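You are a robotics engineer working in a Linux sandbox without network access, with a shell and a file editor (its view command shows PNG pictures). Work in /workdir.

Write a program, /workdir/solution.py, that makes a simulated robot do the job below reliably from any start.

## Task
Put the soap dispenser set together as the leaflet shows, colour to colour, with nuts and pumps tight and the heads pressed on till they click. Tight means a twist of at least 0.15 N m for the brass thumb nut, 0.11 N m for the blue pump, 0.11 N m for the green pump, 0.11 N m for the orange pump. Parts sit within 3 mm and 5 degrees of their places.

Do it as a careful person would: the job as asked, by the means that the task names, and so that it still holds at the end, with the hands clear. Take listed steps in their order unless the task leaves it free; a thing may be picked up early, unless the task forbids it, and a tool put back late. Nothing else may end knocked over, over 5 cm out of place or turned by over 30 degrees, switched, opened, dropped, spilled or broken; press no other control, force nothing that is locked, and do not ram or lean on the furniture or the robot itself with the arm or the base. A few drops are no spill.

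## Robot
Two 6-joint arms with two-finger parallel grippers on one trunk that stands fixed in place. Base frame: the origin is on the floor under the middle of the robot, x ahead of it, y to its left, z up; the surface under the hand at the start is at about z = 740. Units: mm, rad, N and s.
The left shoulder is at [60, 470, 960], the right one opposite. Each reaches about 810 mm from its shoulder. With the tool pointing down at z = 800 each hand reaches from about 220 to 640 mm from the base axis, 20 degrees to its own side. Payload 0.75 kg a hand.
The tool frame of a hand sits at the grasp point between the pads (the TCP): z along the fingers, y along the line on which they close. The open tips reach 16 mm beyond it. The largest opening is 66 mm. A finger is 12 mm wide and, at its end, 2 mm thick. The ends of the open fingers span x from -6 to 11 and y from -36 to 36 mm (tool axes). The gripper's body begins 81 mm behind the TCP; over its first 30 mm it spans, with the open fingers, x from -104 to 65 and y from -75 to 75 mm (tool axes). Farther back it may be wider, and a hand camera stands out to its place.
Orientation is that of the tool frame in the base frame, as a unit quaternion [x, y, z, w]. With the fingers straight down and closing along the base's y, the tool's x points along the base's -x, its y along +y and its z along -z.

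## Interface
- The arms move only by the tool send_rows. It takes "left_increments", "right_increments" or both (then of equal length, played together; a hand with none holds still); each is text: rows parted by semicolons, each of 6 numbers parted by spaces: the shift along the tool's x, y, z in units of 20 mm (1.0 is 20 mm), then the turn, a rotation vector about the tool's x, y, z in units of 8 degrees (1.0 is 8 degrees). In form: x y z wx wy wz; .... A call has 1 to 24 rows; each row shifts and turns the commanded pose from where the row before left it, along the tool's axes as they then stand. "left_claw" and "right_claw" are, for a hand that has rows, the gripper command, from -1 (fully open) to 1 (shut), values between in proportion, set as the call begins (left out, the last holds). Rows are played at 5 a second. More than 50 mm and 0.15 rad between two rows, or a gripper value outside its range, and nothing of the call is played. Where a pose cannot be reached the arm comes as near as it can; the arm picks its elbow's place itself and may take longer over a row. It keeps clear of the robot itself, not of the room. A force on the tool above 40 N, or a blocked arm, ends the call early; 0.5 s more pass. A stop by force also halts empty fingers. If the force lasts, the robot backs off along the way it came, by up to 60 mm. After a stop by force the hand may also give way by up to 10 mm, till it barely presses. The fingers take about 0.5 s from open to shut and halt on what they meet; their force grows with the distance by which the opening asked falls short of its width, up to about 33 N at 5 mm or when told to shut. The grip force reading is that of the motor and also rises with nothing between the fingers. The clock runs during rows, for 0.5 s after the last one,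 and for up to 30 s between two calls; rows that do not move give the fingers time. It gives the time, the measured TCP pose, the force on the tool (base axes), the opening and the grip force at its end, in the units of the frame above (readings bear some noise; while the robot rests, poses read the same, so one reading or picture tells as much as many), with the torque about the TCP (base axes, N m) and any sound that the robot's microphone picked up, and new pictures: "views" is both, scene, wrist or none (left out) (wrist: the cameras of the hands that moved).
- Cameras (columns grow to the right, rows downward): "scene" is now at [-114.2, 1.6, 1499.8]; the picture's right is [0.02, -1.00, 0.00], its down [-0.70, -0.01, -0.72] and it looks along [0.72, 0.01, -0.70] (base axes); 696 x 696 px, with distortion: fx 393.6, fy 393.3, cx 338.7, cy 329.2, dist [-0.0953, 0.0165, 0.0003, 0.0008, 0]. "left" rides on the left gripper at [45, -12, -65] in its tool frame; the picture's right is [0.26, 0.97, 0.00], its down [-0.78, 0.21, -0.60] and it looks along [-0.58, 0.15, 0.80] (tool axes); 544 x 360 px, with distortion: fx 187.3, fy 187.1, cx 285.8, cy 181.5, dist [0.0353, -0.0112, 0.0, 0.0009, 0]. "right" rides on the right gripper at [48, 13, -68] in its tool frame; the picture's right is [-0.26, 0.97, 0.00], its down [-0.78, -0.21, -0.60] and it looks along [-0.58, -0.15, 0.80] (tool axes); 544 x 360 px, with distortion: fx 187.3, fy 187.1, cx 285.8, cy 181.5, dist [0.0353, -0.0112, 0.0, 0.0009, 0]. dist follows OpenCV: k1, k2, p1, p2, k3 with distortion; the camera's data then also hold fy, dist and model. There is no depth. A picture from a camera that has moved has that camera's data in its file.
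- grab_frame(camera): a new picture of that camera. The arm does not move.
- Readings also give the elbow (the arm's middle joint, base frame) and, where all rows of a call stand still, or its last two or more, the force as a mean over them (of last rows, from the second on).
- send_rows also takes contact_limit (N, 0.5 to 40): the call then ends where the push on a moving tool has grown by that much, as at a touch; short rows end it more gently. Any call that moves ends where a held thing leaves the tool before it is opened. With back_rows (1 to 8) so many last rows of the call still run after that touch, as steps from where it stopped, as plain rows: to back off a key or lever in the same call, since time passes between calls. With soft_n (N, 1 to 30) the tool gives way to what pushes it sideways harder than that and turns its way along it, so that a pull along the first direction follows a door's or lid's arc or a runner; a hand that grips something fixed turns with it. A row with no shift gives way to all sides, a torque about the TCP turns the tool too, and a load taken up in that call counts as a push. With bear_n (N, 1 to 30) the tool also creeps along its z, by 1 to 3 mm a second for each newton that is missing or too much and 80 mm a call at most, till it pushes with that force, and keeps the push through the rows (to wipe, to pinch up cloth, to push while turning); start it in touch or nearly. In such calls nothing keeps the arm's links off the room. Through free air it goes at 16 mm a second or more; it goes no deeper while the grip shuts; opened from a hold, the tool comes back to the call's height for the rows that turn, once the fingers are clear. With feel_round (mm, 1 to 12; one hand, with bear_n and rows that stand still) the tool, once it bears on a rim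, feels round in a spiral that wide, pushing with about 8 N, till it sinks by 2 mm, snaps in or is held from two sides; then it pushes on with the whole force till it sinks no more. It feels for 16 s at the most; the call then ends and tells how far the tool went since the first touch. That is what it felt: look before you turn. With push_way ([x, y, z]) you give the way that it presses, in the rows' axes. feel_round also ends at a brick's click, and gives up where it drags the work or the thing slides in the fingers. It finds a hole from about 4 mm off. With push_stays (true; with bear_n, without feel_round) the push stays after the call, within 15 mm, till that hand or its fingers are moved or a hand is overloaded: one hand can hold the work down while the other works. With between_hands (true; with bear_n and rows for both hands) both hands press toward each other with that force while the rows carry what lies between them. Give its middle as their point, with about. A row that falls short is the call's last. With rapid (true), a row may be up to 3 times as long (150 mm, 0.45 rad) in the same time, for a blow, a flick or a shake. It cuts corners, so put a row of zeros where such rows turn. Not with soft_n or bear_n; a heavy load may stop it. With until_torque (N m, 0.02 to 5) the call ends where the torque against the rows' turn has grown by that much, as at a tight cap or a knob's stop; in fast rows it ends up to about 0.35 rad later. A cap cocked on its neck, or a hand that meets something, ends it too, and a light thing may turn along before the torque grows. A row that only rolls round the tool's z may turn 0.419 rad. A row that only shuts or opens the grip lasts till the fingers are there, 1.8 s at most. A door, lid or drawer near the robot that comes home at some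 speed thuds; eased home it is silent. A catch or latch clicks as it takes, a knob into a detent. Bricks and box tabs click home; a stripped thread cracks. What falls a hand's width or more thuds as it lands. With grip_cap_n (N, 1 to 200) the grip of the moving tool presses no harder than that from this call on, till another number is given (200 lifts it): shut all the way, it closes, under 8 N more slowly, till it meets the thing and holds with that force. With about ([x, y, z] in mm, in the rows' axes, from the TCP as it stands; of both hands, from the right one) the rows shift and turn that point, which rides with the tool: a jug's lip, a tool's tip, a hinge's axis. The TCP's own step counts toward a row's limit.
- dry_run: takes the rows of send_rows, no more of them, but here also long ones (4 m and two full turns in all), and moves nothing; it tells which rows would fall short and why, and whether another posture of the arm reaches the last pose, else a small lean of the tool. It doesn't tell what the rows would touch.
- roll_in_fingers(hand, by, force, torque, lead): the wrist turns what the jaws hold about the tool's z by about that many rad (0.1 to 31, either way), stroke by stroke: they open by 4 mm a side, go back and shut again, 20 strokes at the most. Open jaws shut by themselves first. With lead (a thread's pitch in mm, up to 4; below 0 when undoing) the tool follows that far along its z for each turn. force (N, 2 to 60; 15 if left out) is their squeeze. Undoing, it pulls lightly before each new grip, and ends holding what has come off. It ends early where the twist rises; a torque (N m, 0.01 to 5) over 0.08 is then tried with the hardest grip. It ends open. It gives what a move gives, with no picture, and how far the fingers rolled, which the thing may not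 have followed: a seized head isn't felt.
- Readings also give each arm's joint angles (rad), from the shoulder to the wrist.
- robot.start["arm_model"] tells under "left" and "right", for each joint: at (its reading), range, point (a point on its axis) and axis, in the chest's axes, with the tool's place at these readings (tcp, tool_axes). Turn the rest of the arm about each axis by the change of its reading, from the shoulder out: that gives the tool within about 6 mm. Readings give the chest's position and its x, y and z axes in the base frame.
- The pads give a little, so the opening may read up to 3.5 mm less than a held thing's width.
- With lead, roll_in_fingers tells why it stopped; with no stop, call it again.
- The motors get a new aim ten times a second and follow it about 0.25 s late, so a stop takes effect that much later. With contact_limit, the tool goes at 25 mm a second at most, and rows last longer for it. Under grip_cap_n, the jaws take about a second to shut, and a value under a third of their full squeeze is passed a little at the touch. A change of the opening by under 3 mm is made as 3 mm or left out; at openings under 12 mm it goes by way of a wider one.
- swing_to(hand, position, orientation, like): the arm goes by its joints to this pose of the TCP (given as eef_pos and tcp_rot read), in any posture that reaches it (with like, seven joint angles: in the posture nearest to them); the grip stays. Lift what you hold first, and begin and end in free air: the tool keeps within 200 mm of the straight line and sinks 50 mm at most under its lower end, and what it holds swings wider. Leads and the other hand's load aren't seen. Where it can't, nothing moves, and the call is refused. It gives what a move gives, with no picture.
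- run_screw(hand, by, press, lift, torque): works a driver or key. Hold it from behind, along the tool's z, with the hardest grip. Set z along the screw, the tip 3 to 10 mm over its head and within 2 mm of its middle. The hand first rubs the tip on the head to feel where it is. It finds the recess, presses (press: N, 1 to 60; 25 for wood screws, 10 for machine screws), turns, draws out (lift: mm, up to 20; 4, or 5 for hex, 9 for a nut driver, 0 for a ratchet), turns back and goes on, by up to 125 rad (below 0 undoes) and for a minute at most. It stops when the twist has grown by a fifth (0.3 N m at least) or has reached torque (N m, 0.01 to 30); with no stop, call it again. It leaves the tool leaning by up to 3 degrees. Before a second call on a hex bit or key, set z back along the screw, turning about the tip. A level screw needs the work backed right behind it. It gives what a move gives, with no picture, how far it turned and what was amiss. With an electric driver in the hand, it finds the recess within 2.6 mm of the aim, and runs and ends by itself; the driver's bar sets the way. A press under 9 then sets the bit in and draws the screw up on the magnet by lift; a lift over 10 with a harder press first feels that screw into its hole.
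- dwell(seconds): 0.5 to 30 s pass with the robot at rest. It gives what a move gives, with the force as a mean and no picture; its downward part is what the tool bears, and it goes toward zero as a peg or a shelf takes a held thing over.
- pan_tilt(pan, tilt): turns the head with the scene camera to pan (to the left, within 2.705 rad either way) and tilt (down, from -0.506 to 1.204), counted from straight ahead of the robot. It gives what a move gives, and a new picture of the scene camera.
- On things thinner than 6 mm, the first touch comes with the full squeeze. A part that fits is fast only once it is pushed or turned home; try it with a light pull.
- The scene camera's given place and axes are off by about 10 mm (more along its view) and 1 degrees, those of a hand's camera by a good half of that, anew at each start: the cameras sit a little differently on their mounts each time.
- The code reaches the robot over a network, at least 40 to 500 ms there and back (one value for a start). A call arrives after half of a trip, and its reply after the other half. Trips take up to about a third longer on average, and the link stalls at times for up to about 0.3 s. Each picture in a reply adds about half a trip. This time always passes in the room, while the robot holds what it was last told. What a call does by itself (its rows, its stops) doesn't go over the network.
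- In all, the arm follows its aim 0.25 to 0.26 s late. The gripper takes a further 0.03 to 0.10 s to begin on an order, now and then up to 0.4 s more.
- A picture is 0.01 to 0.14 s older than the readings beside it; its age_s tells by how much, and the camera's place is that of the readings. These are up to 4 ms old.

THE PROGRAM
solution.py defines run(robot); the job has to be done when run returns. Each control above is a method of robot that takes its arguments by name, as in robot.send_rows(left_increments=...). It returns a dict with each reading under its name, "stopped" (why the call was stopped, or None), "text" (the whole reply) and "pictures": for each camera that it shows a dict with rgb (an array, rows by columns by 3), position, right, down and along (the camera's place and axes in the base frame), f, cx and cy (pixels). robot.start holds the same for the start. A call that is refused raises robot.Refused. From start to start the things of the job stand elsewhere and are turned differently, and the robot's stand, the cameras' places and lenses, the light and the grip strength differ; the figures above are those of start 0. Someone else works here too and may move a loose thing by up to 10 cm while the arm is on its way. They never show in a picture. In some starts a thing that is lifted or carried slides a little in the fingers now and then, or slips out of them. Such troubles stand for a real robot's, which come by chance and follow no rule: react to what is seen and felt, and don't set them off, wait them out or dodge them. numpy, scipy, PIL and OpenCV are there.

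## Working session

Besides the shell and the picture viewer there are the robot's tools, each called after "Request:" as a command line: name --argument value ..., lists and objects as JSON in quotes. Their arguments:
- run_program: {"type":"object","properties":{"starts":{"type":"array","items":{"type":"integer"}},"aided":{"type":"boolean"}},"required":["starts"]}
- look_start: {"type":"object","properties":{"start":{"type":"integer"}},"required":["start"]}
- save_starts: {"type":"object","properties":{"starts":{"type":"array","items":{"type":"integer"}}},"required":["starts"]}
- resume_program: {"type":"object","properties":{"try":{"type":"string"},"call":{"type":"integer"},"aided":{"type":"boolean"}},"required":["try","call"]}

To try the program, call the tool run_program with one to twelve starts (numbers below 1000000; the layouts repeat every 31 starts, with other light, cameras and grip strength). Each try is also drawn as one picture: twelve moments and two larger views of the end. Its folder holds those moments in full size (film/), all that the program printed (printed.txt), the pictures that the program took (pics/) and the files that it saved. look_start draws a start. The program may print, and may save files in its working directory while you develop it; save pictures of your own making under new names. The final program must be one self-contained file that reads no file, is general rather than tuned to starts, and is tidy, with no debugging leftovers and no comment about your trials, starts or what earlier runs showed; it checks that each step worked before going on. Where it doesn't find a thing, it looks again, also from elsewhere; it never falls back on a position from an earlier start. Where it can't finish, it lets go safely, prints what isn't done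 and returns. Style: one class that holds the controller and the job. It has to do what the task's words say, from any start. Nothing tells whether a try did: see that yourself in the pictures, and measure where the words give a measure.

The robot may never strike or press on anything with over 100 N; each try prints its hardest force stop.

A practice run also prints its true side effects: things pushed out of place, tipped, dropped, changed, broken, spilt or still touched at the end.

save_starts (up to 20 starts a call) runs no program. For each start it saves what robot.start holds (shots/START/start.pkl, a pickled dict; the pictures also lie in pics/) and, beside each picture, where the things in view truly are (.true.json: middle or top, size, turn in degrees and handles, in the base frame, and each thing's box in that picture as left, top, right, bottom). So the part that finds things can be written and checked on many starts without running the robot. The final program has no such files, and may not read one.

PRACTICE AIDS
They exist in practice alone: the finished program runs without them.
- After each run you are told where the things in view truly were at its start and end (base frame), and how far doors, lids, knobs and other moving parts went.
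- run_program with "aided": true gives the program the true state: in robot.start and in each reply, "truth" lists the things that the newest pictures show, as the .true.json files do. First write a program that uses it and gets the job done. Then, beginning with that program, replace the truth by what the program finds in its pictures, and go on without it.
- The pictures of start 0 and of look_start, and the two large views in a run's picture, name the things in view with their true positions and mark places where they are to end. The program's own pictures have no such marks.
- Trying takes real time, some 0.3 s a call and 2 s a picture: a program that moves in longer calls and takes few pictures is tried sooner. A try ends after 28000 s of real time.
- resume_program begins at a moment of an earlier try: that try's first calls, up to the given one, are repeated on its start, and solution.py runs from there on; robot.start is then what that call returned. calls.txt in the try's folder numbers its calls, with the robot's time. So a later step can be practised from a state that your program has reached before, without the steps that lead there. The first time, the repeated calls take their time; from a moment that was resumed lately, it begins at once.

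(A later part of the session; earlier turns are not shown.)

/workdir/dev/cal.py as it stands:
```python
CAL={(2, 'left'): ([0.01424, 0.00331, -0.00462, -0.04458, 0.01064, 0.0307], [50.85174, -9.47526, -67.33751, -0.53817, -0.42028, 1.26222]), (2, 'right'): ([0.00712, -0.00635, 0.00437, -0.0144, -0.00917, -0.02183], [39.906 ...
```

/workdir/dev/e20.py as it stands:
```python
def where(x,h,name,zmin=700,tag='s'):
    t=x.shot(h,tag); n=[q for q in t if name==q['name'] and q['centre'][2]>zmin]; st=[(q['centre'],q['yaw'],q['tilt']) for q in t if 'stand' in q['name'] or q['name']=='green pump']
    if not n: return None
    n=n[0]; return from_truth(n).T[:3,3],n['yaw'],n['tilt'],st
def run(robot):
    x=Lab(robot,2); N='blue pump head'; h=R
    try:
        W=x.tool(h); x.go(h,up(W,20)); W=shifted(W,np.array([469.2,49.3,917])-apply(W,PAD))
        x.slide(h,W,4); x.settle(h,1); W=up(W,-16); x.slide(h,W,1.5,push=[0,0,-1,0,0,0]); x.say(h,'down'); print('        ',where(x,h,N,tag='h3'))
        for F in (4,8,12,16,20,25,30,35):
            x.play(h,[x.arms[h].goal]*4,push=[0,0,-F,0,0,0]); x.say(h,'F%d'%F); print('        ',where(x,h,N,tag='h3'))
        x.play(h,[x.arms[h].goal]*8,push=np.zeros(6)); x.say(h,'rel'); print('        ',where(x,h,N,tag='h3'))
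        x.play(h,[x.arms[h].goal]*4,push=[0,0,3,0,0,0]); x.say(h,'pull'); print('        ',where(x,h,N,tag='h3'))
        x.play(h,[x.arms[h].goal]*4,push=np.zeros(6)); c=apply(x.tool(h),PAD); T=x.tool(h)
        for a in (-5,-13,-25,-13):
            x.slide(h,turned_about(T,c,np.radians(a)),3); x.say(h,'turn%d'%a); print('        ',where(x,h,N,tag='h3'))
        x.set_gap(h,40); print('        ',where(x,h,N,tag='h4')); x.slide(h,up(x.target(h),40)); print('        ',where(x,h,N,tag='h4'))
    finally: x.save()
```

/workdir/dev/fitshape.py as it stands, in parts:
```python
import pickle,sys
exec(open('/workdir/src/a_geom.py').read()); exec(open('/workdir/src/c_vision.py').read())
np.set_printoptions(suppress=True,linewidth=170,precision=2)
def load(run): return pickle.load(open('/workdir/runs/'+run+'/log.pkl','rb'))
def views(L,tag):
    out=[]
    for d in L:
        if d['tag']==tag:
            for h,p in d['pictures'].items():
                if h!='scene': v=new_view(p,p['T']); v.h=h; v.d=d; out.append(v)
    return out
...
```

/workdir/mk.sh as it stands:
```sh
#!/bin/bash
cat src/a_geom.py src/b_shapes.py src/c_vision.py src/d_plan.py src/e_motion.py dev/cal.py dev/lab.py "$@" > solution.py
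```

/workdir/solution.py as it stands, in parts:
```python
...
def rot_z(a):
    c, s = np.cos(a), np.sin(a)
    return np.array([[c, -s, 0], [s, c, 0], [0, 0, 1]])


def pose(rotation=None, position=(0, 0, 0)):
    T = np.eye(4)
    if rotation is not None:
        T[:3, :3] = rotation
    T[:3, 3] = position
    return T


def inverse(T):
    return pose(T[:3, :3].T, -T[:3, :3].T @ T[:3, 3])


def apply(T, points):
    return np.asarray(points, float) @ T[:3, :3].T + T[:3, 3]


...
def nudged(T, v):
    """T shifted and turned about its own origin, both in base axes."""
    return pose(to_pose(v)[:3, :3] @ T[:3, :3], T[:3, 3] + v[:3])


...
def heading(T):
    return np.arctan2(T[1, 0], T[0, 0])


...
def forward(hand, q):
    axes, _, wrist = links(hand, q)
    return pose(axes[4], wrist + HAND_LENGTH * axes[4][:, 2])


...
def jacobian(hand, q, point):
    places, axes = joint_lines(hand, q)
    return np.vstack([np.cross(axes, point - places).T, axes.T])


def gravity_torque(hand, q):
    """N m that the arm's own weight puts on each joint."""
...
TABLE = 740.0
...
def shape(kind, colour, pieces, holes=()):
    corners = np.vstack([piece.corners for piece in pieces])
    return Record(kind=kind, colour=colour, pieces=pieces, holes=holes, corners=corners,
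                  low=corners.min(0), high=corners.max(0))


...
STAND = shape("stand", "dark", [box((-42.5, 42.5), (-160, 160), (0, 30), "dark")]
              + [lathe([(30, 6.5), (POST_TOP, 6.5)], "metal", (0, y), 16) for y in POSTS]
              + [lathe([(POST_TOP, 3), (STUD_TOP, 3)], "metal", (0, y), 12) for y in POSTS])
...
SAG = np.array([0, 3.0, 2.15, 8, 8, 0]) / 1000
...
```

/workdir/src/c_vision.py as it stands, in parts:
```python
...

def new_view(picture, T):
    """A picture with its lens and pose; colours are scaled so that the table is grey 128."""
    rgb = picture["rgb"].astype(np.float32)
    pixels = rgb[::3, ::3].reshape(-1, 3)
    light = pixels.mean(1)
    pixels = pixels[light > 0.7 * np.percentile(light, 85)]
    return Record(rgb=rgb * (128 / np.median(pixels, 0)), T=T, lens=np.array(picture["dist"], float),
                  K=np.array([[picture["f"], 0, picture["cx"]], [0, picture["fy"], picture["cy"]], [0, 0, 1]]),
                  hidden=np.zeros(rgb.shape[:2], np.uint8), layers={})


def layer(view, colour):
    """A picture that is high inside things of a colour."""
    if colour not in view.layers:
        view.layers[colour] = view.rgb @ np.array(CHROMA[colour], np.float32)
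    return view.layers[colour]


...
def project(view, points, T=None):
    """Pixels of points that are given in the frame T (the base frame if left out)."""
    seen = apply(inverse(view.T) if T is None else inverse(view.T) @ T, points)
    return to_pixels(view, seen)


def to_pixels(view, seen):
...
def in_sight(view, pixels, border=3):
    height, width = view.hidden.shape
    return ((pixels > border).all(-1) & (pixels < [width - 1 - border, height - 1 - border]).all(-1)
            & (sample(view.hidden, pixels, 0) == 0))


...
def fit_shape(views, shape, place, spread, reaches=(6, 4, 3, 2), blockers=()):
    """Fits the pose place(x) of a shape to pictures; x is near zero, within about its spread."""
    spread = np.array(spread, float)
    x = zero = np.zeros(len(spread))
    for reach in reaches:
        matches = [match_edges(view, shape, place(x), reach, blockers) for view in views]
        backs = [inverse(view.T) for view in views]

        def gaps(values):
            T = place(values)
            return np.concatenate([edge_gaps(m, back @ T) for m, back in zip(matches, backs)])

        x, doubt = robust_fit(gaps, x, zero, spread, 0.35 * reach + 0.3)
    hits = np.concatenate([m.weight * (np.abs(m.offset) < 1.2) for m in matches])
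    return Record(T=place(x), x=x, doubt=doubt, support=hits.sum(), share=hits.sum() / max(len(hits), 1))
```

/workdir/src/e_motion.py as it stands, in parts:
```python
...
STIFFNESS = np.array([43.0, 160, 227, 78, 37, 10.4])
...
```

```bash
cd /workdir && ./mk.sh && cat > dev/t3.py <<'E'
exec(open('/workdir/solution.py').read())
np.set_printoptions(precision=2)
rec=pickle.load(open('/workdir/runs/030_start2/log.pkl','rb')); h='left'
for c in range(len(rec)//9):
    for i in (0,3):
        aim,qr,q,F=rec[9*c+i]; d=aim-qr+SAG*gravity_torque(h,q); J=jacobian(h,q,apply(forward(h,q),[3,0,16]))[:3]/1000
        print(c,'d',d*1000,'tau(read F)',-J.T@F,'k',-J.T@F/d,'F',F, 'tau per Nz',J[2])
E
python3 dev/t3.py
```

```text
0 d [-0.27 13.19  4.45  0.91 -0.48  0.  ] tau(read F) [-0.04  2.64  0.59 -0.01 -0.6  -0.  ] k [  138.28   200.11   132.09   -14.59  1234.62 -1987.32] F [-2.5  0.9  6.2] tau per Nz [ 0.   -0.52 -0.25 -0.    0.   -0.  ]
0 d [ 0.63 69.96 26.39 -0.46 -2.49  2.  ] tau(read F) [ 0.03 16.97  8.09  0.01 -0.26  0.  ] k [ 50.63 242.48 306.57 -16.81 106.37   0.09] F [-0.6  0.3 32.9] tau per Nz [ 0.   -0.52 -0.25  0.    0.    0.  ]
1 d [ -1.48  14.29   5.31  21.08   7.09 -21.  ] tau(read F) [-0.56  1.94  0.45 -0.04  0.1  -0.  ] k [377.29 135.72  84.99  -1.74  13.96   0.14] F [-2.4 -0.2  4.6] tau per Nz [ 0.   -0.52 -0.29 -0.   -0.1  -0.  ]
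1 d [  1.04  70.46  40.6  -17.55  32.59  19.  ] tau(read F) [-0.17 14.19  9.94  0.04  3.73 -0.  ] k [-160.76  201.35  244.97   -2.48  114.54   -0.08] F [ 6.  -2.7 24.4] tau per Nz [ 0.   -0.52 -0.29 -0.   -0.1   0.  ]
2 d [-0.2  12.53  6.91  0.31 -4.5   4.99] tau(read F) [-0.43  2.62  2.36  0.44  0.64 -0.01] k [2133.67  209.14  341.16 1415.16 -141.31   -1.93] F [ 2.9 -2.   3.6] tau per Nz [ 0.   -0.52 -0.27 -0.07  0.01  0.  ]
2 d [ 0.33 70.58 24.22 23.36 -0.96 -0.06] tau(read F) [-0.2  14.81  4.5   1.26 -2.    0.03] k [-597.78  209.89  185.92   54.07 2095.13 -406.47] F [-10.9   3.8  33.4] tau per Nz [ 0.   -0.52 -0.27 -0.07  0.01  0.  ]
3 d [-1.03 13.66  5.98  1.89 -0.19 -6.  ] tau(read F) [-0.97  1.16 -0.19 -0.17 -0.68 -0.01] k [ 938.95   84.59  -31.04  -92.42 3661.1     1.55] F [-3.  -0.8  3.4] tau per Nz [ 0.   -0.52 -0.27  0.06  0.01  0.  ]
3 d [  0.98  69.74  26.2  -21.41  -1.34   0.99] tau(read F) [-0.69 16.05  6.93 -1.86 -1.16 -0.01] k [-705.8   230.08  264.34   86.98  866.93  -13.93] F [-5.1  0.6 33.2] tau per Nz [ 0.   -0.52 -0.27  0.06  0.01  0.  ]
```

```bash
cd /workdir && cat > dev/t3.py <<'E'
exec(open('/workdir/solution.py').read())
np.set_printoptions(precision=2)
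rec=pickle.load(open('/workdir/runs/030_start2/log.pkl','rb')); h='left'
for name in ('inv6','pinv3','first3','damp1','damp2'):
    A=[];Y=[]
    for aim,qr,q,F in rec:
        d=aim-qr+SAG*gravity_torque(h,q); J=jacobian(h,q,forward(h,q)[:3,3]); J[:3]/=1000
        if name=='inv6': M=np.linalg.inv(J.T)[:3]
        if name=='pinv3': M=np.linalg.pinv(J[:3].T)
        if name=='first3': M=np.c_[np.linalg.inv(J[:3,:3].T),np.zeros((3,3))]
        if name[:4]=='damp': M=(np.linalg.inv(J@J.T+np.eye(6)*(1e-3 if name[4]=='1' else 1e-2))@J)[:3]
        A.append(-M*d); Y.append(F)
    A=np.vstack(A); Y=np.concatenate(Y); k=np.linalg.lstsq(A,Y,rcond=None)[0]; r=(A@k-Y); print(name,k,r.reshape(-1,3).std(0),r.std()*np.sqrt(np.diag(np.linalg.pinv(A.T@A))))
E
python3 dev/t3.py
```

```text
inv6 [ 67.85 215.09 257.    33.47  90.56 -30.15] [3.36 1.59 1.96] [11.34  5.02  8.74 14.74 12.52 12.39]
pinv3 [ 68.09 227.23 286.69 -13.64 112.27  -0.  ] [2.84 1.23 1.76] [11.07  3.92 10.73 60.48 18.07   nan]
first3 [ 65.75 226.15 278.23   0.     0.     0.  ] [2.76 1.3  2.14] [11.02  4.08  7.79  0.    0.    0.  ]
damp1 [ 70.33 217.89 260.48  31.38  91.52 -27.77] [3.32 1.57 1.93] [11.57  5.05  8.94 15.5  12.8  13.08]
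damp2 [ 80.88 241.44 290.53  16.75 102.16 -12.67] [3.2  1.46 1.74] [12.59  5.56 10.74 22.09 15.23 19.26]/workdir/dev/t3.py:13: RuntimeWarning: invalid value encountered in sqrt
  A=np.vstack(A); Y=np.concatenate(Y); k=np.linalg.lstsq(A,Y,rcond=None)[0]; r=(A@k-Y); print(name,k,r.reshape(-1,3).std(0),r.std()*np.sqrt(np.diag(np.linalg.pinv(A.T@A))))
```

```bash
cd /workdir && sed -i 's/^STIFFNESS = .*/STIFFNESS = np.array([72.0, 230, 260, 80, 90, 10.4])/' src/e_motion.py
sed -i "s/for F in (4,8,12,16,20,25,30,35):/for F in (4,8,12,16,20,25,30):/; s/x.say(h,'F%d'%F);/x.say(h,'F%d'%F); print([k for k in x.reading if not k.startswith(('left','right'))]) if F==4 else 0;/" dev/e20.py && ./mk.sh dev/e20.py
```

```text
(no output)
```

Request:
resume_program --try "026_start2" --call 372 --aided true

```text
start 2: the program crashed; ended at 697 s after 32 calls; force stops 0; side effects: ds blue head is still touched; picture: runs/031_start2/film.png
truly, at the start (base frame, mm): neck bar middle [313.0, 50.0, 759.0], turned -90.0 degrees; blue dispenser bottle middle [396.0, 351.0, 800.0], turned 3.0 degrees; green dispenser bottle middle [271.0, 261.0, 800.0], turned -144.0 degrees; orange dispenser bottle middle [270.0, 388.0, 800.0], turned 152.0 degrees; brass thumb nut middle [453.0, 451.0, 748.0], turned -121.0 degrees; brass thumb nut middle [612.0, 96.0, 748.0], turned 17.0 degrees; blue pump middle [545.0, -73.0, 754.0], turned -104.0 degrees; blue pump head middle [264.0, -304.0, 751.0], turned -155.0 degrees; green pump middle [229.0, -151.0, 746.0], turned 72.0 degrees; green pump head middle [408.0, -236.0, 751.0], turned 3.0 degrees; orange pump middle [378.0, -113.0, 755.0], turned -130.0 degrees; orange pump head middle [386.0, 111.0, 751.0],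 turned -102.0 degrees; pump holder middle [488.0, -270.0, 794.0], turned -90.0 degrees; peg board middle [348.0, -260.0, 752.0], turned -90.0 degrees; dispenser stand middle [468.0, 50.0, 803.0], turned -90.0 degrees; bar rest middle [313.0, 50.0, 748.0], turned -90.0 degrees
truly, at the end (base frame, mm): neck bar middle [468.0, 49.0, 850.0], turned -90.0 degrees; blue dispenser bottle middle [469.0, 134.0, 810.0], turned -90.0 degrees; green dispenser bottle middle [468.0, 49.0, 810.0], turned -88.0 degrees; orange dispenser bottle middle [469.0, -35.0, 810.0], turned 90.0 degrees; brass thumb nut middle [469.0, 193.0, 862.0], turned 169.0 degrees; brass thumb nut middle [612.0, 96.0, 748.0], turned 17.0 degrees; blue pump middle [545.0, -73.0, 754.0], turned -104.0 degrees; blue pump head middle [459.0, 50.0, 905.0], turned -90.0 degrees; green pump middle [468.0, 49.0, 826.0], turned -24.0 degrees; green pump head middle [408.0, -236.0, 751.0], turned 3.0 degrees; orange pump middle [378.0, -113.0, 755.0], turned -130.0 degrees; orange pump head middle [386.0, 111.0, 751.0], turned -102.0 degrees; dispenser stand middle [469.0, 50.0, 803.0], turned -90.0 degrees; bar rest middle [315.0, 50.0, 748.0], turned -90.0 degrees; leaflet middle [757.0, 50.0, 873.0], turned -90.0 degrees; pump holder middle [488.0, -270.0, 794.0], turned -90.0 degrees
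77.0, 0, [([468.0, 49.0, 826.0], -25.0, 0), ([469.0, 50.0, 803.0], -90.0, 0)])
678.7 r F20 [467.5  47.6 899. ] e [-1.7 -1.7 -2. ] [-0.5 -0.   0.1] F [ 9.  12.8 19.2] Tz -0.01 gap 24.4 33.9 
         (array([467.2,  47.6, 881.5]), -77.0, 0, [([468.0, 49.0, 826.0], -25.0, 0), ([469.0, 50.0, 803.0], -90.0, 0)])
680.9 r F25 [467.3  47.5 898.8] e [-1.9 -1.8 -2.2] [-0.4  0.1  0.1] F [11.5 16.1 25.5] Tz -0.01 gap 24.4 33.0 
         (array([467.3,  47.4, 881.5]), -77.0, 1, [([467.0, 49.0, 826.0], -25.0, 1), ([469.0, 50.0, 803.0], -90.0, 0)])
683.1 r F30 [467.2  47.3 899.1] e [-2.  -2.  -1.9] [-0.5  0.1  0.2] F [-5.  -6.1 24. ] Tz 0.08 gap 24.4 32.9 
         (array([466.3,  47.4, 881.5]), -77.0, 1, [([467.0, 48.0, 826.0], -25.0, 1), ([469.0, 50.0, 803.0], -90.0, 0)])
686.1 r rel [468.2  48.9 902.5] e [-1.  -0.4  1.5] [-0.2 -0.1  0.1] F [-3.1 -3.9 -5.2] Tz 0.03 gap 24.2 33.4 
         (array([468.3,  48.4, 885.5]), -77.0, 1, [([468.0, 49.0, 826.0], -25.0, 0), ([469.0, 50.0, 803.0], -90.0, 0)])
688.2 r pull [469.3  50.4 908.7] e [0.1 1.1 7.7] [ 0.5 -0.6  0.2] F [ 5.2  5.6 -4.2] Tz 0.01 gap 24.2 33.2 
         (array([469.3,  50.2, 890.5]), -77.0, 2, [([469.0, 50.0, 826.0], -25.0, 1), ([469.0, 50.0, 803.0], -90.0, 0)])
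692.6 r turn-5 [470.9  51.6 926.7] e [ 2.   1.5 18.8] [ 1.3 -0.9 -0. ] F [5.1 6.7 1.9] Tz -0.03 gap 24.2 33.2 
         (array([471.5,  51.8, 907.5]), -82.0, 4, [([468.0, 49.0, 826.0], -24.0, 0), ([469.0, 50.0, 803.0], -90.0, 0)])
696.0 r turn-13 [470.7  49.9 911.5] e [ 1.8 -0.2  3.5] [ 0.3 -0.5 -0.2] F [-12.6 -17.9  -2. ] Tz 0.04 gap 24.4 33.2 
         (array([470.5,  49.4, 893.5]), -90.0, 3, [([468.0, 49.0, 826.0], -24.0, 0), ([469.0, 50.0, 803.0], -90.0, 0)])
Traceback (most recent call last):
  File "solution.py", line 812, in run
    x.slide(h,turned_about(T,c,np.radians(a)),3); x.say(h,'turn%d'%a); print('        ',where(x,h,N,tag='h3'))
    ~~~~~~~^^^^^^^^^^^^^^^^^^^^^^^^^^^^^^^^^^^^^
  File "solution.py", line 707, in slide
    return self.follow(hand, straight(self.target(hand), T, step), **options)
           ~~~~~~~~~~~^^^^^^^^^^^^^^^^^^^^^^^^^^^^^^^^^^^^^^^^^^^^^^^^^^^^^^^
  File "solution.py", line 702, in follow
    raise Setback(f"the {hand} arm can't follow its way")
<run_path>.Setback: the right arm can't follow its way
```

```bash
cd /workdir && cut -c1-200 runs/031_start2/printed.txt | head -22
```

```text
667.8 r down [468.2  48.7 900.8] e [-1.  -0.6 -0.2] [-0.1  0.1  0.4] F [16.1 21.8  0.7] Tz -0.03 gap 24.4 33.2 
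         (array([468.2,  48.8, 882.5]), -76.0, 0, [([469.0, 49.0, 826.0], -25.0, 0), ([469.0, 50.0, 803.0], -90.0, 0)])
670.0 r F4 [468.9  47.6 903.4] e [-0.3 -1.7  2.4] [-0.2  0.1 -0.1] F [ -9.9 -13.2  -2.5] Tz 0.03 gap 24.4 33.1 
['stopped', 'text', 'time', 'chest position', 'chest axes', 'head pan, tilt', 'truth', 'pictures']
         (array([468.2,  47.6, 886.5]), -77.0, 0, [([469.0, 49.0, 826.0], -25.0, 0), ([469.0, 50.0, 803.0], -90.0, 0)])
672.1 r F8 [469.1  48.5 899.3] e [-0.1 -0.8 -1.7] [ 0. -0. -0.] F [-3.4 -5.   3.3] Tz 0.02 gap 24.2 32.7 
         (array([468.2,  48.6, 881.5]), -77.0, 0, [([469.0, 49.0, 826.0], -25.0, 0), ([469.0, 50.0, 803.0], -90.0, 0)])
674.3 r F12 [468.6  48.  899.3] e [-0.6 -1.3 -1.7] [-0.3  0.   0.1] F [ 7.8  9.3 11.4] Tz -0.04 gap 24.4 33.7 
         (array([468.2,  47.6, 881.5]), -77.0, 0, [([468.0, 49.0, 826.0], -25.0, 0), ([469.0, 50.0, 803.0], -90.0, 0)])
676.5 r F16 [467.8  47.6 899.1] e [-1.4 -1.7 -1.9] [-0.4 -0.2  0.1] F [-5.6 -7.8 10.5] Tz 0.05 gap 24.2 32.6 
         (array([467.2,  47.6, 881.5]), -77.0, 0, [([468.0, 49.0, 826.0], -25.0, 0), ([469.0, 50.0, 803.0], -90.0, 0)])
678.7 r F20 [467.5  47.6 899. ] e [-1.7 -1.7 -2. ] [-0.5 -0.   0.1] F [ 9.  12.8 19.2] Tz -0.01 gap 24.4 33.9 
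         (array([467.2,  47.6, 881.5]), -77.0, 0, [([468.0, 49.0, 826.0], -25.0, 0), ([469.0, 50.0, 803.0], -90.0, 0)])
680.9 r F25 [467.3  47.5 898.8] e [-1.9 -1.8 -2.2] [-0.4  0.1  0.1] F [11.5 16.1 25.5] Tz -0.01 gap 24.4 33.0 
         (array([467.3,  47.4, 881.5]), -77.0, 1, [([467.0, 49.0, 826.0], -25.0, 1), ([469.0, 50.0, 803.0], -90.0, 0)])
683.1 r F30 [467.2  47.3 899.1] e [-2.  -2.  -1.9] [-0.5  0.1  0.2] F [-5.  -6.1 24. ] Tz 0.08 gap 24.4 32.9 
         (array([466.3,  47.4, 881.5]), -77.0, 1, [([467.0, 48.0, 826.0], -25.0, 1), ([469.0, 50.0, 803.0], -90.0, 0)])
686.1 r rel [468.2  48.9 902.5] e [-1.  -0.4  1.5] [-0.2 -0.1  0.1] F [-3.1 -3.9 -5.2] Tz 0.03 gap 24.2 33.4 
         (array([468.3,  48.4, 885.5]), -77.0, 1, [([468.0, 49.0, 826.0], -25.0, 0), ([469.0, 50.0, 803.0], -90.0, 0)])
688.2 r pull [469.3  50.4 908.7] e [0.1 1.1 7.7] [ 0.5 -0.6  0.2] F [ 5.2  5.6 -4.2] Tz 0.01 gap 24.2 33.2 
         (array([469.3,  50.2, 890.5]), -77.0, 2, [([469.0, 50.0, 826.0], -25.0, 1), ([469.0, 50.0, 803.0], -90.0, 0)])
692.6 r turn-5 [470.9  51.6 926.7] e [ 2.   1.5 18.8] [ 1.3 -0.9 -0. ] F [5.1 6.7 1.9] Tz -0.03 gap 24.2 33.2 
```

```bash
cd /workdir
python3 - <<'E'
import json,glob
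for s in range(31):
    T={}
    for f in glob.glob(f'/workdir/shots/{s}/pics/*.true.json'):
        for t in json.load(open(f))['things']: T[t['name']]=t
    st=T['dispenser stand']['centre']
    print(s,[(n[:4],[int(T[n]['centre'][0]-st[0]),int(T[n]['centre'][1]-st[1]),T[n]['centre'][2]],T[n]['yaw']) for n in ('leaflet','pump holder','peg board','neck bar') if n in T],st[2],T.get('leaflet',{}).get('size'),T.get('leaflet',{}).get('tilt'))
E
```

```text
0 [('peg ', [-47, -308, 752.0], -102.0), ('neck', [-179, -6, 759.0], -93.0)] 803.0 None None
1 [('pump', [36, -335, 794.0], -92.0), ('peg ', [-137, -198, 752.0], -93.0), ('neck', [-156, 113, 759.0], -93.0)] 803.0 None None
2 [('pump', [20, -320, 794.0], -90.0), ('peg ', [-120, -310, 752.0], -90.0), ('neck', [-155, 0, 759.0], -90.0)] 803.0 None None
3 [('pump', [22, -335, 794.0], -86.0), ('peg ', [-121, -324, 752.0], -88.0), ('neck', [-109, -2, 759.0], -85.0)] 803.0 None None
4 [('pump', [71, -337, 794.0], -95.0), ('peg ', [-120, -310, 752.0], -90.0), ('neck', [-174, -6, 759.0], -99.0)] 803.0 None None
5 [('pump', [14, -351, 794.0], -92.0), ('peg ', [-120, -310, 752.0], -90.0), ('neck', [-166, 94, 759.0], -76.0)] 803.0 None None
6 [('pump', [78, -358, 794.0], -98.0), ('peg ', [-131, -283, 752.0], -95.0), ('neck', [-134, 69, 759.0], -86.0)] 803.0 None None
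7 [('pump', [-2, -374, 794.0], -79.0), ('peg ', [-162, -260, 752.0], -95.0), ('neck', [-162, 71, 759.0], -87.0)] 803.0 None None
8 [('pump', [20, -320, 794.0], -90.0), ('peg ', [-167, -301, 752.0], -106.0), ('neck', [-198, -16, 759.0], -88.0)] 803.0 None None
9 [('leaf', [298, -31, 873.0], -90.0), ('pump', [20, -320, 794.0], -90.0), ('peg ', [-120, -310, 752.0], -90.0), ('neck', [-103, 57, 759.0], -90.0)] 803.0 [420.0, 193.0, 265.0] 0
10 [('pump', [90, -338, 794.0], -75.0), ('peg ', [-76, -367, 752.0], -80.0), ('neck', [-161, 21, 759.0], -87.0)] 803.0 None None
11 [('pump', [20, -320, 794.0], -90.0), ('peg ', [-120, -310, 752.0], -90.0), ('neck', [-165, 91, 759.0], -74.0)] 803.0 None None
12 [('pump', [20, -320, 794.0], -90.0), ('peg ', [-154, -256, 752.0], -114.0), ('neck', [-187, 26, 759.0], -95.0)] 803.0 None None
13 [('pump', [117, -339, 794.0], -101.0), ('peg ', [-127, -340, 752.0], -85.0), ('neck', [-164, -31, 759.0], -97.0)] 803.0 None None
14 [('pump', [20, -320, 794.0], -90.0), ('peg ', [-103, -354, 752.0], -91.0), ('neck', [-110, 27, 759.0], -87.0)] 803.0 None None
15 [('pump', [96, -331, 794.0], -71.0), ('peg ', [-85, -368, 752.0], -110.0), ('neck', [-97, 79, 759.0], -87.0)] 803.0 None None
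16 [('pump', [54, -377, 794.0], -58.0), ('peg ', [-120, -310, 752.0], -90.0), ('neck', [-196, 19, 759.0], -93.0)] 803.0 None None
17 [('pump', [62, -288, 794.0], -95.0), ('peg ', [-120, -310, 752.0], -90.0), ('neck', [-176, -13, 759.0], -93.0)] 803.0 None None
18 [('pump', [20, -320, 794.0], -90.0), ('peg ', [-120, -310, 752.0], -90.0), ('neck', [-170, -15, 759.0], -92.0)] 803.0 None None
19 [('pump', [95, -305, 794.0], -99.0), ('peg ', [-143, -341, 752.0], -91.0), ('neck', [-161, -31, 759.0], -91.0)] 803.0 None None
20 [('pump', [20, -320, 794.0], -90.0), ('peg ', [-120, -310, 752.0], -90.0), ('neck', [-136, 64, 759.0], -96.0)] 803.0 None None
21 [('pump', [20, -320, 794.0], -90.0), ('peg ', [-134, -360, 752.0], -68.0), ('neck', [-159, 7, 759.0], -109.0)] 803.0 None None
22 [('pump', [45, -284, 794.0], -107.0), ('peg ', [-89, -315, 752.0], -101.0), ('neck', [-127, -16, 759.0], -81.0)] 803.0 None None
23 [('pump', [56, -372, 794.0], -117.0), ('peg ', [-64, -300, 752.0], -117.0), ('neck', [-150, -23, 759.0], -115.0)] 803.0 None None
24 [('pump', [20, -310, 794.0], -102.0), ('peg ', [-124, -309, 752.0], -87.0), ('neck', [-182, -4, 759.0], -100.0)] 803.0 None None
25 [('pump', [42, -360, 794.0], -71.0), ('peg ', [-93, -396, 752.0], -71.0), ('neck', [-109, -85, 759.0], -92.0)] 803.0 None None
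26 [('pump', [24, -342, 794.0], -96.0), ('peg ', [-120, -310, 752.0], -90.0), ('neck', [-139, 8, 759.0], -88.0)] 803.0 None None
27 [('pump', [-5, -342, 794.0], -93.0), ('peg ', [-120, -310, 752.0], -90.0), ('neck', [-155, 0, 759.0], -90.0)] 803.0 None None
28 [('pump', [57, -312, 794.0], -80.0), ('peg ', [-82, -325, 752.0], -80.0), ('neck', [-105, 26, 759.0], -97.0)] 803.0 None None
29 [('pump', [-14, -365, 794.0], -101.0), ('peg ', [-120, -310, 752.0], -90.0), ('neck', [-182, 48, 759.0], -83.0)] 803.0 None None
30 [('pump', [50, -345, 794.0], -102.0), ('peg ', [-135, -288, 752.0], -102.0), ('neck', [-178, 17, 759.0], -99.0)] 803.0 None None
```

```bash
cd /workdir && cat >> src/c_vision.py <<'E'
def level_grid(centre, reach, height, cell):
    """Points of a level plane around a centre, as rows along x and columns along y."""
    xs, ys = (middle + np.arange(-half, half + 1, cell) for middle, half in zip(centre, reach))
    return np.stack(np.broadcast_arrays(xs[:, None], ys, height), -1)


def from_above(view, image, grid):
    """An image of a view as it lies on a level grid, and how well the camera sees each point."""
    seen = apply(inverse(view.T), grid)
    pixels = to_pixels(view, seen).astype(np.float32)
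    free = cv2.remap(1 - view.hidden, pixels, None, cv2.INTER_NEAREST) * (seen[..., 2] > 20)
    sharpness = np.clip(2.5 - np.linalg.norm(seen, axis=-1) / view.K[0, 0] / 2.0, 0, 1) if view.near else 1.0
    return cv2.remap(image, pixels, None, cv2.INTER_LINEAR), cv2.erode(free, None) * np.float32(sharpness)


def peaks(score, count, apart):
    """Rows and columns of the highest places of a map."""
    score = score.copy()
    for _ in range(count):
        row, column = np.unravel_index(score.argmax(), score.shape)
        yield row, column
        score[max(row - apart, 0):row + apart + 1, max(column - apart, 0):column + apart + 1] = -np.inf


def plate_guesses(views, shape, height, centre, reach, count=4, cell=4.0):
    """Likely poses of a long flat thing, from the edges that the views show at the levels of its plates."""
    plates = [piece for piece in shape.pieces if piece.half[0] > 15 and piece.half[1] > 50]
    maps = []
    for plate in plates:
        grid = level_grid(centre, np.add(reach, 170), height + plate.centre[2] + plate.half[2], cell)
        total, seen = 0, 0.7
        for view in views:
            image, weight = from_above(view, cv2.GaussianBlur(layer(view, "white"), (0, 0), 0.8), grid)
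            slope = (cv2.Sobel(image, -1, 0, 1) + 1j * cv2.Sobel(image, -1, 1, 0)) / 8
            total, seen = total + weight * slope ** 2 / (np.abs(slope) ** 2 + 9), seen + weight
        maps.append(total / seen)
    headings = np.radians(np.arange(-90, 90, 2.5))
    u, v = np.mgrid[-168:169:cell, -168:169:cell]
    scores = np.zeros((len(headings),) + grid.shape[:2], np.float32)
    for score, angle in zip(scores, headings):
        x, y = np.abs(u * np.cos(angle) + v * np.sin(angle)), np.abs(v * np.cos(angle) - u * np.sin(angle))
        for plate, edges in zip(plates, maps):
            sides = np.exp(-((x - plate.half[0]) / cell) ** 2) * (y < plate.half[1])
            ends = np.exp(-((y - plate.half[1]) / cell) ** 2) * (x < plate.half[0])
            score += cv2.filter2D((edges * np.exp(-2j * angle)).real.astype(np.float32), -1,
                                  (sides - 2 * ends).astype(np.float32), borderType=cv2.BORDER_CONSTANT)
    best = np.where((np.abs(grid[..., :2] - centre) <= reach).all(-1), scores.max(0), -1e6)
    return [pose(rot_z(headings[scores[:, i, j].argmax()]), (*grid[i, j, :2], height))
            for i, j in peaks(best, count, 3)]


def best_views(views, point, count):
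    """The nearest views that show a point."""
    showing = [view for view in views if apply(inverse(view.T), point)[2] > 10
               and in_sight(view, project(view, point[None]), 8)[0]]
    return sorted(showing, key=lambda view: np.linalg.norm(view.T[:3, 3] - point))[:count]


def fit_level(views, shape, T, spread=(8, 8, 0.3, 0.06), **options):
    """Fits the place and heading of a thing that stands level."""
    return fit_shape(views, shape, lambda x: nudged(T, np.r_[x[:3], 0, 0, x[3]]), spread, **options)


def find_plate(views, shape, height, centre, reach, blockers=()):
    fits = []
    for T in plate_guesses(views, shape, height, centre, reach):
        chosen = best_views(views, apply(T, shape.pieces[0].centre), 6) or views[:1]
        fits.append(fit_level(chosen, shape, T, blockers=blockers))
    return max(fits, key=lambda fit: fit.share)


E
python3 - <<'E'
s=open('/workdir/src/c_vision.py').read()
s=s.replace('''def new_view(picture, T):''','''def new_view(picture, T, near=True):''').replace('''np.uint8), layers={})''','''np.uint8), layers={}, near=near)''')
s=s.replace("share=hits.sum() / max(len(hits), 1))","share=hits.sum() / (len(hits) + 10))")
open('/workdir/src/c_vision.py','w').write(s)
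E
./mk.sh; cat > dev/t4.py <<'E'
exec(open('/workdir/solution.py').read())
import json
for s in range(31):
    p=pickle.load(open(f'/workdir/shots/{s}/start.pkl','rb'))['pictures']['scene']
    v=new_view(p,pose(np.array([p['right'],p['down'],p['along']]).T,p['position']),False)
    t0=time.time(); f=find_plate([v],STAND,TABLE,(500,0),(250,400))
    tr=[t for t in json.load(open(f'/workdir/shots/{s}/pics/000_scene.true.json'))['things'] if 'stand' in t['name']]
    print(s,f.T[:3,3]-(tr[0]['centre'] if tr else 0),'%.1f share %.2f %.1fs'%(np.degrees(heading(f.T)),f.share,time.time()-t0))
E
python3 dev/t4.py
```

```text
0 [ -4.7  -2.9 -63. ] 0.1 share 0.58 0.3s
1 [ 20.9  12.6 -62.8] -0.3 share 0.74 0.3s
2 [ 16.5   4.7 -62.8] 0.7 share 0.72 0.2s
3 [-32.4   8.9 -63. ] 0.1 share 0.56 0.2s
4 [  9.4  -9.8 -62.9] 0.5 share 0.69 0.2s
5 [-20.3 -30.4 -63.1] 0.2 share 0.66 0.3s
6 [-28.3   9.5 -63.2] -1.3 share 0.70 0.2s
7 [ 17.6  -4.9 -62.8] 0.6 share 0.71 0.3s
8 [ -8.9   8.6 -63. ] 0.8 share 0.66 0.3s
9 [  9.1  -4.6 -63. ] -0.5 share 0.81 0.3s
10 [ -4.3  -2.  -63.2] 0.2 share 0.85 0.2s
11 [  6.3  -5.2 -63.1] 0.5 share 0.82 0.2s
12 [ -2.9 -15.8 -63. ] -0.2 share 0.68 0.2s
13 [-10.4   2.8 -63.2] 1.5 share 0.85 0.2s
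14 [  2.2   1.1 -63.1] -0.4 share 0.74 0.3s
15 [ 14.9  -2.4 -63.1] -0.5 share 0.72 0.2s
16 [ 15.2  26.6 -63. ] -0.1 share 0.83 0.2s
17 [  5.5  -0.4 -63.1] -0.1 share 0.81 0.2s
18 [-11.    2.9 -63.1] -0.9 share 0.71 0.2s
19 [ 10.3   8.1 -62.7] -0.7 share 0.83 0.3s
20 [ -3.9  -4.  -62.8] 1.1 share 0.77 0.2s
21 [ 26.4  -8.9 -62.9] 1.0 share 0.81 0.2s
22 [ 17.   18.7 -62.8] 0.0 share 0.83 0.2s
23 [  2.  -15.6 -62.9] -1.6 share 0.83 0.3s
24 [  5.1  -5.3 -62.8] -0.7 share 0.81 0.2s
25 [ 13.9  16.5 -62.7] -0.1 share 0.79 0.2s
26 [  2.1 -11.5 -63.1] -1.6 share 0.73 0.2s
27 [  1.6  15.2 -63. ] 0.2 share 0.73 0.2s
28 [ -8.8  -1.6 -62.9] 0.4 share 0.71 0.3s
29 [  7.8   3.9 -62.9] 0.3 share 0.82 0.3s
30 [ -4.2   3.4 -62.9] 0.1 share 0.82 0.3s
```

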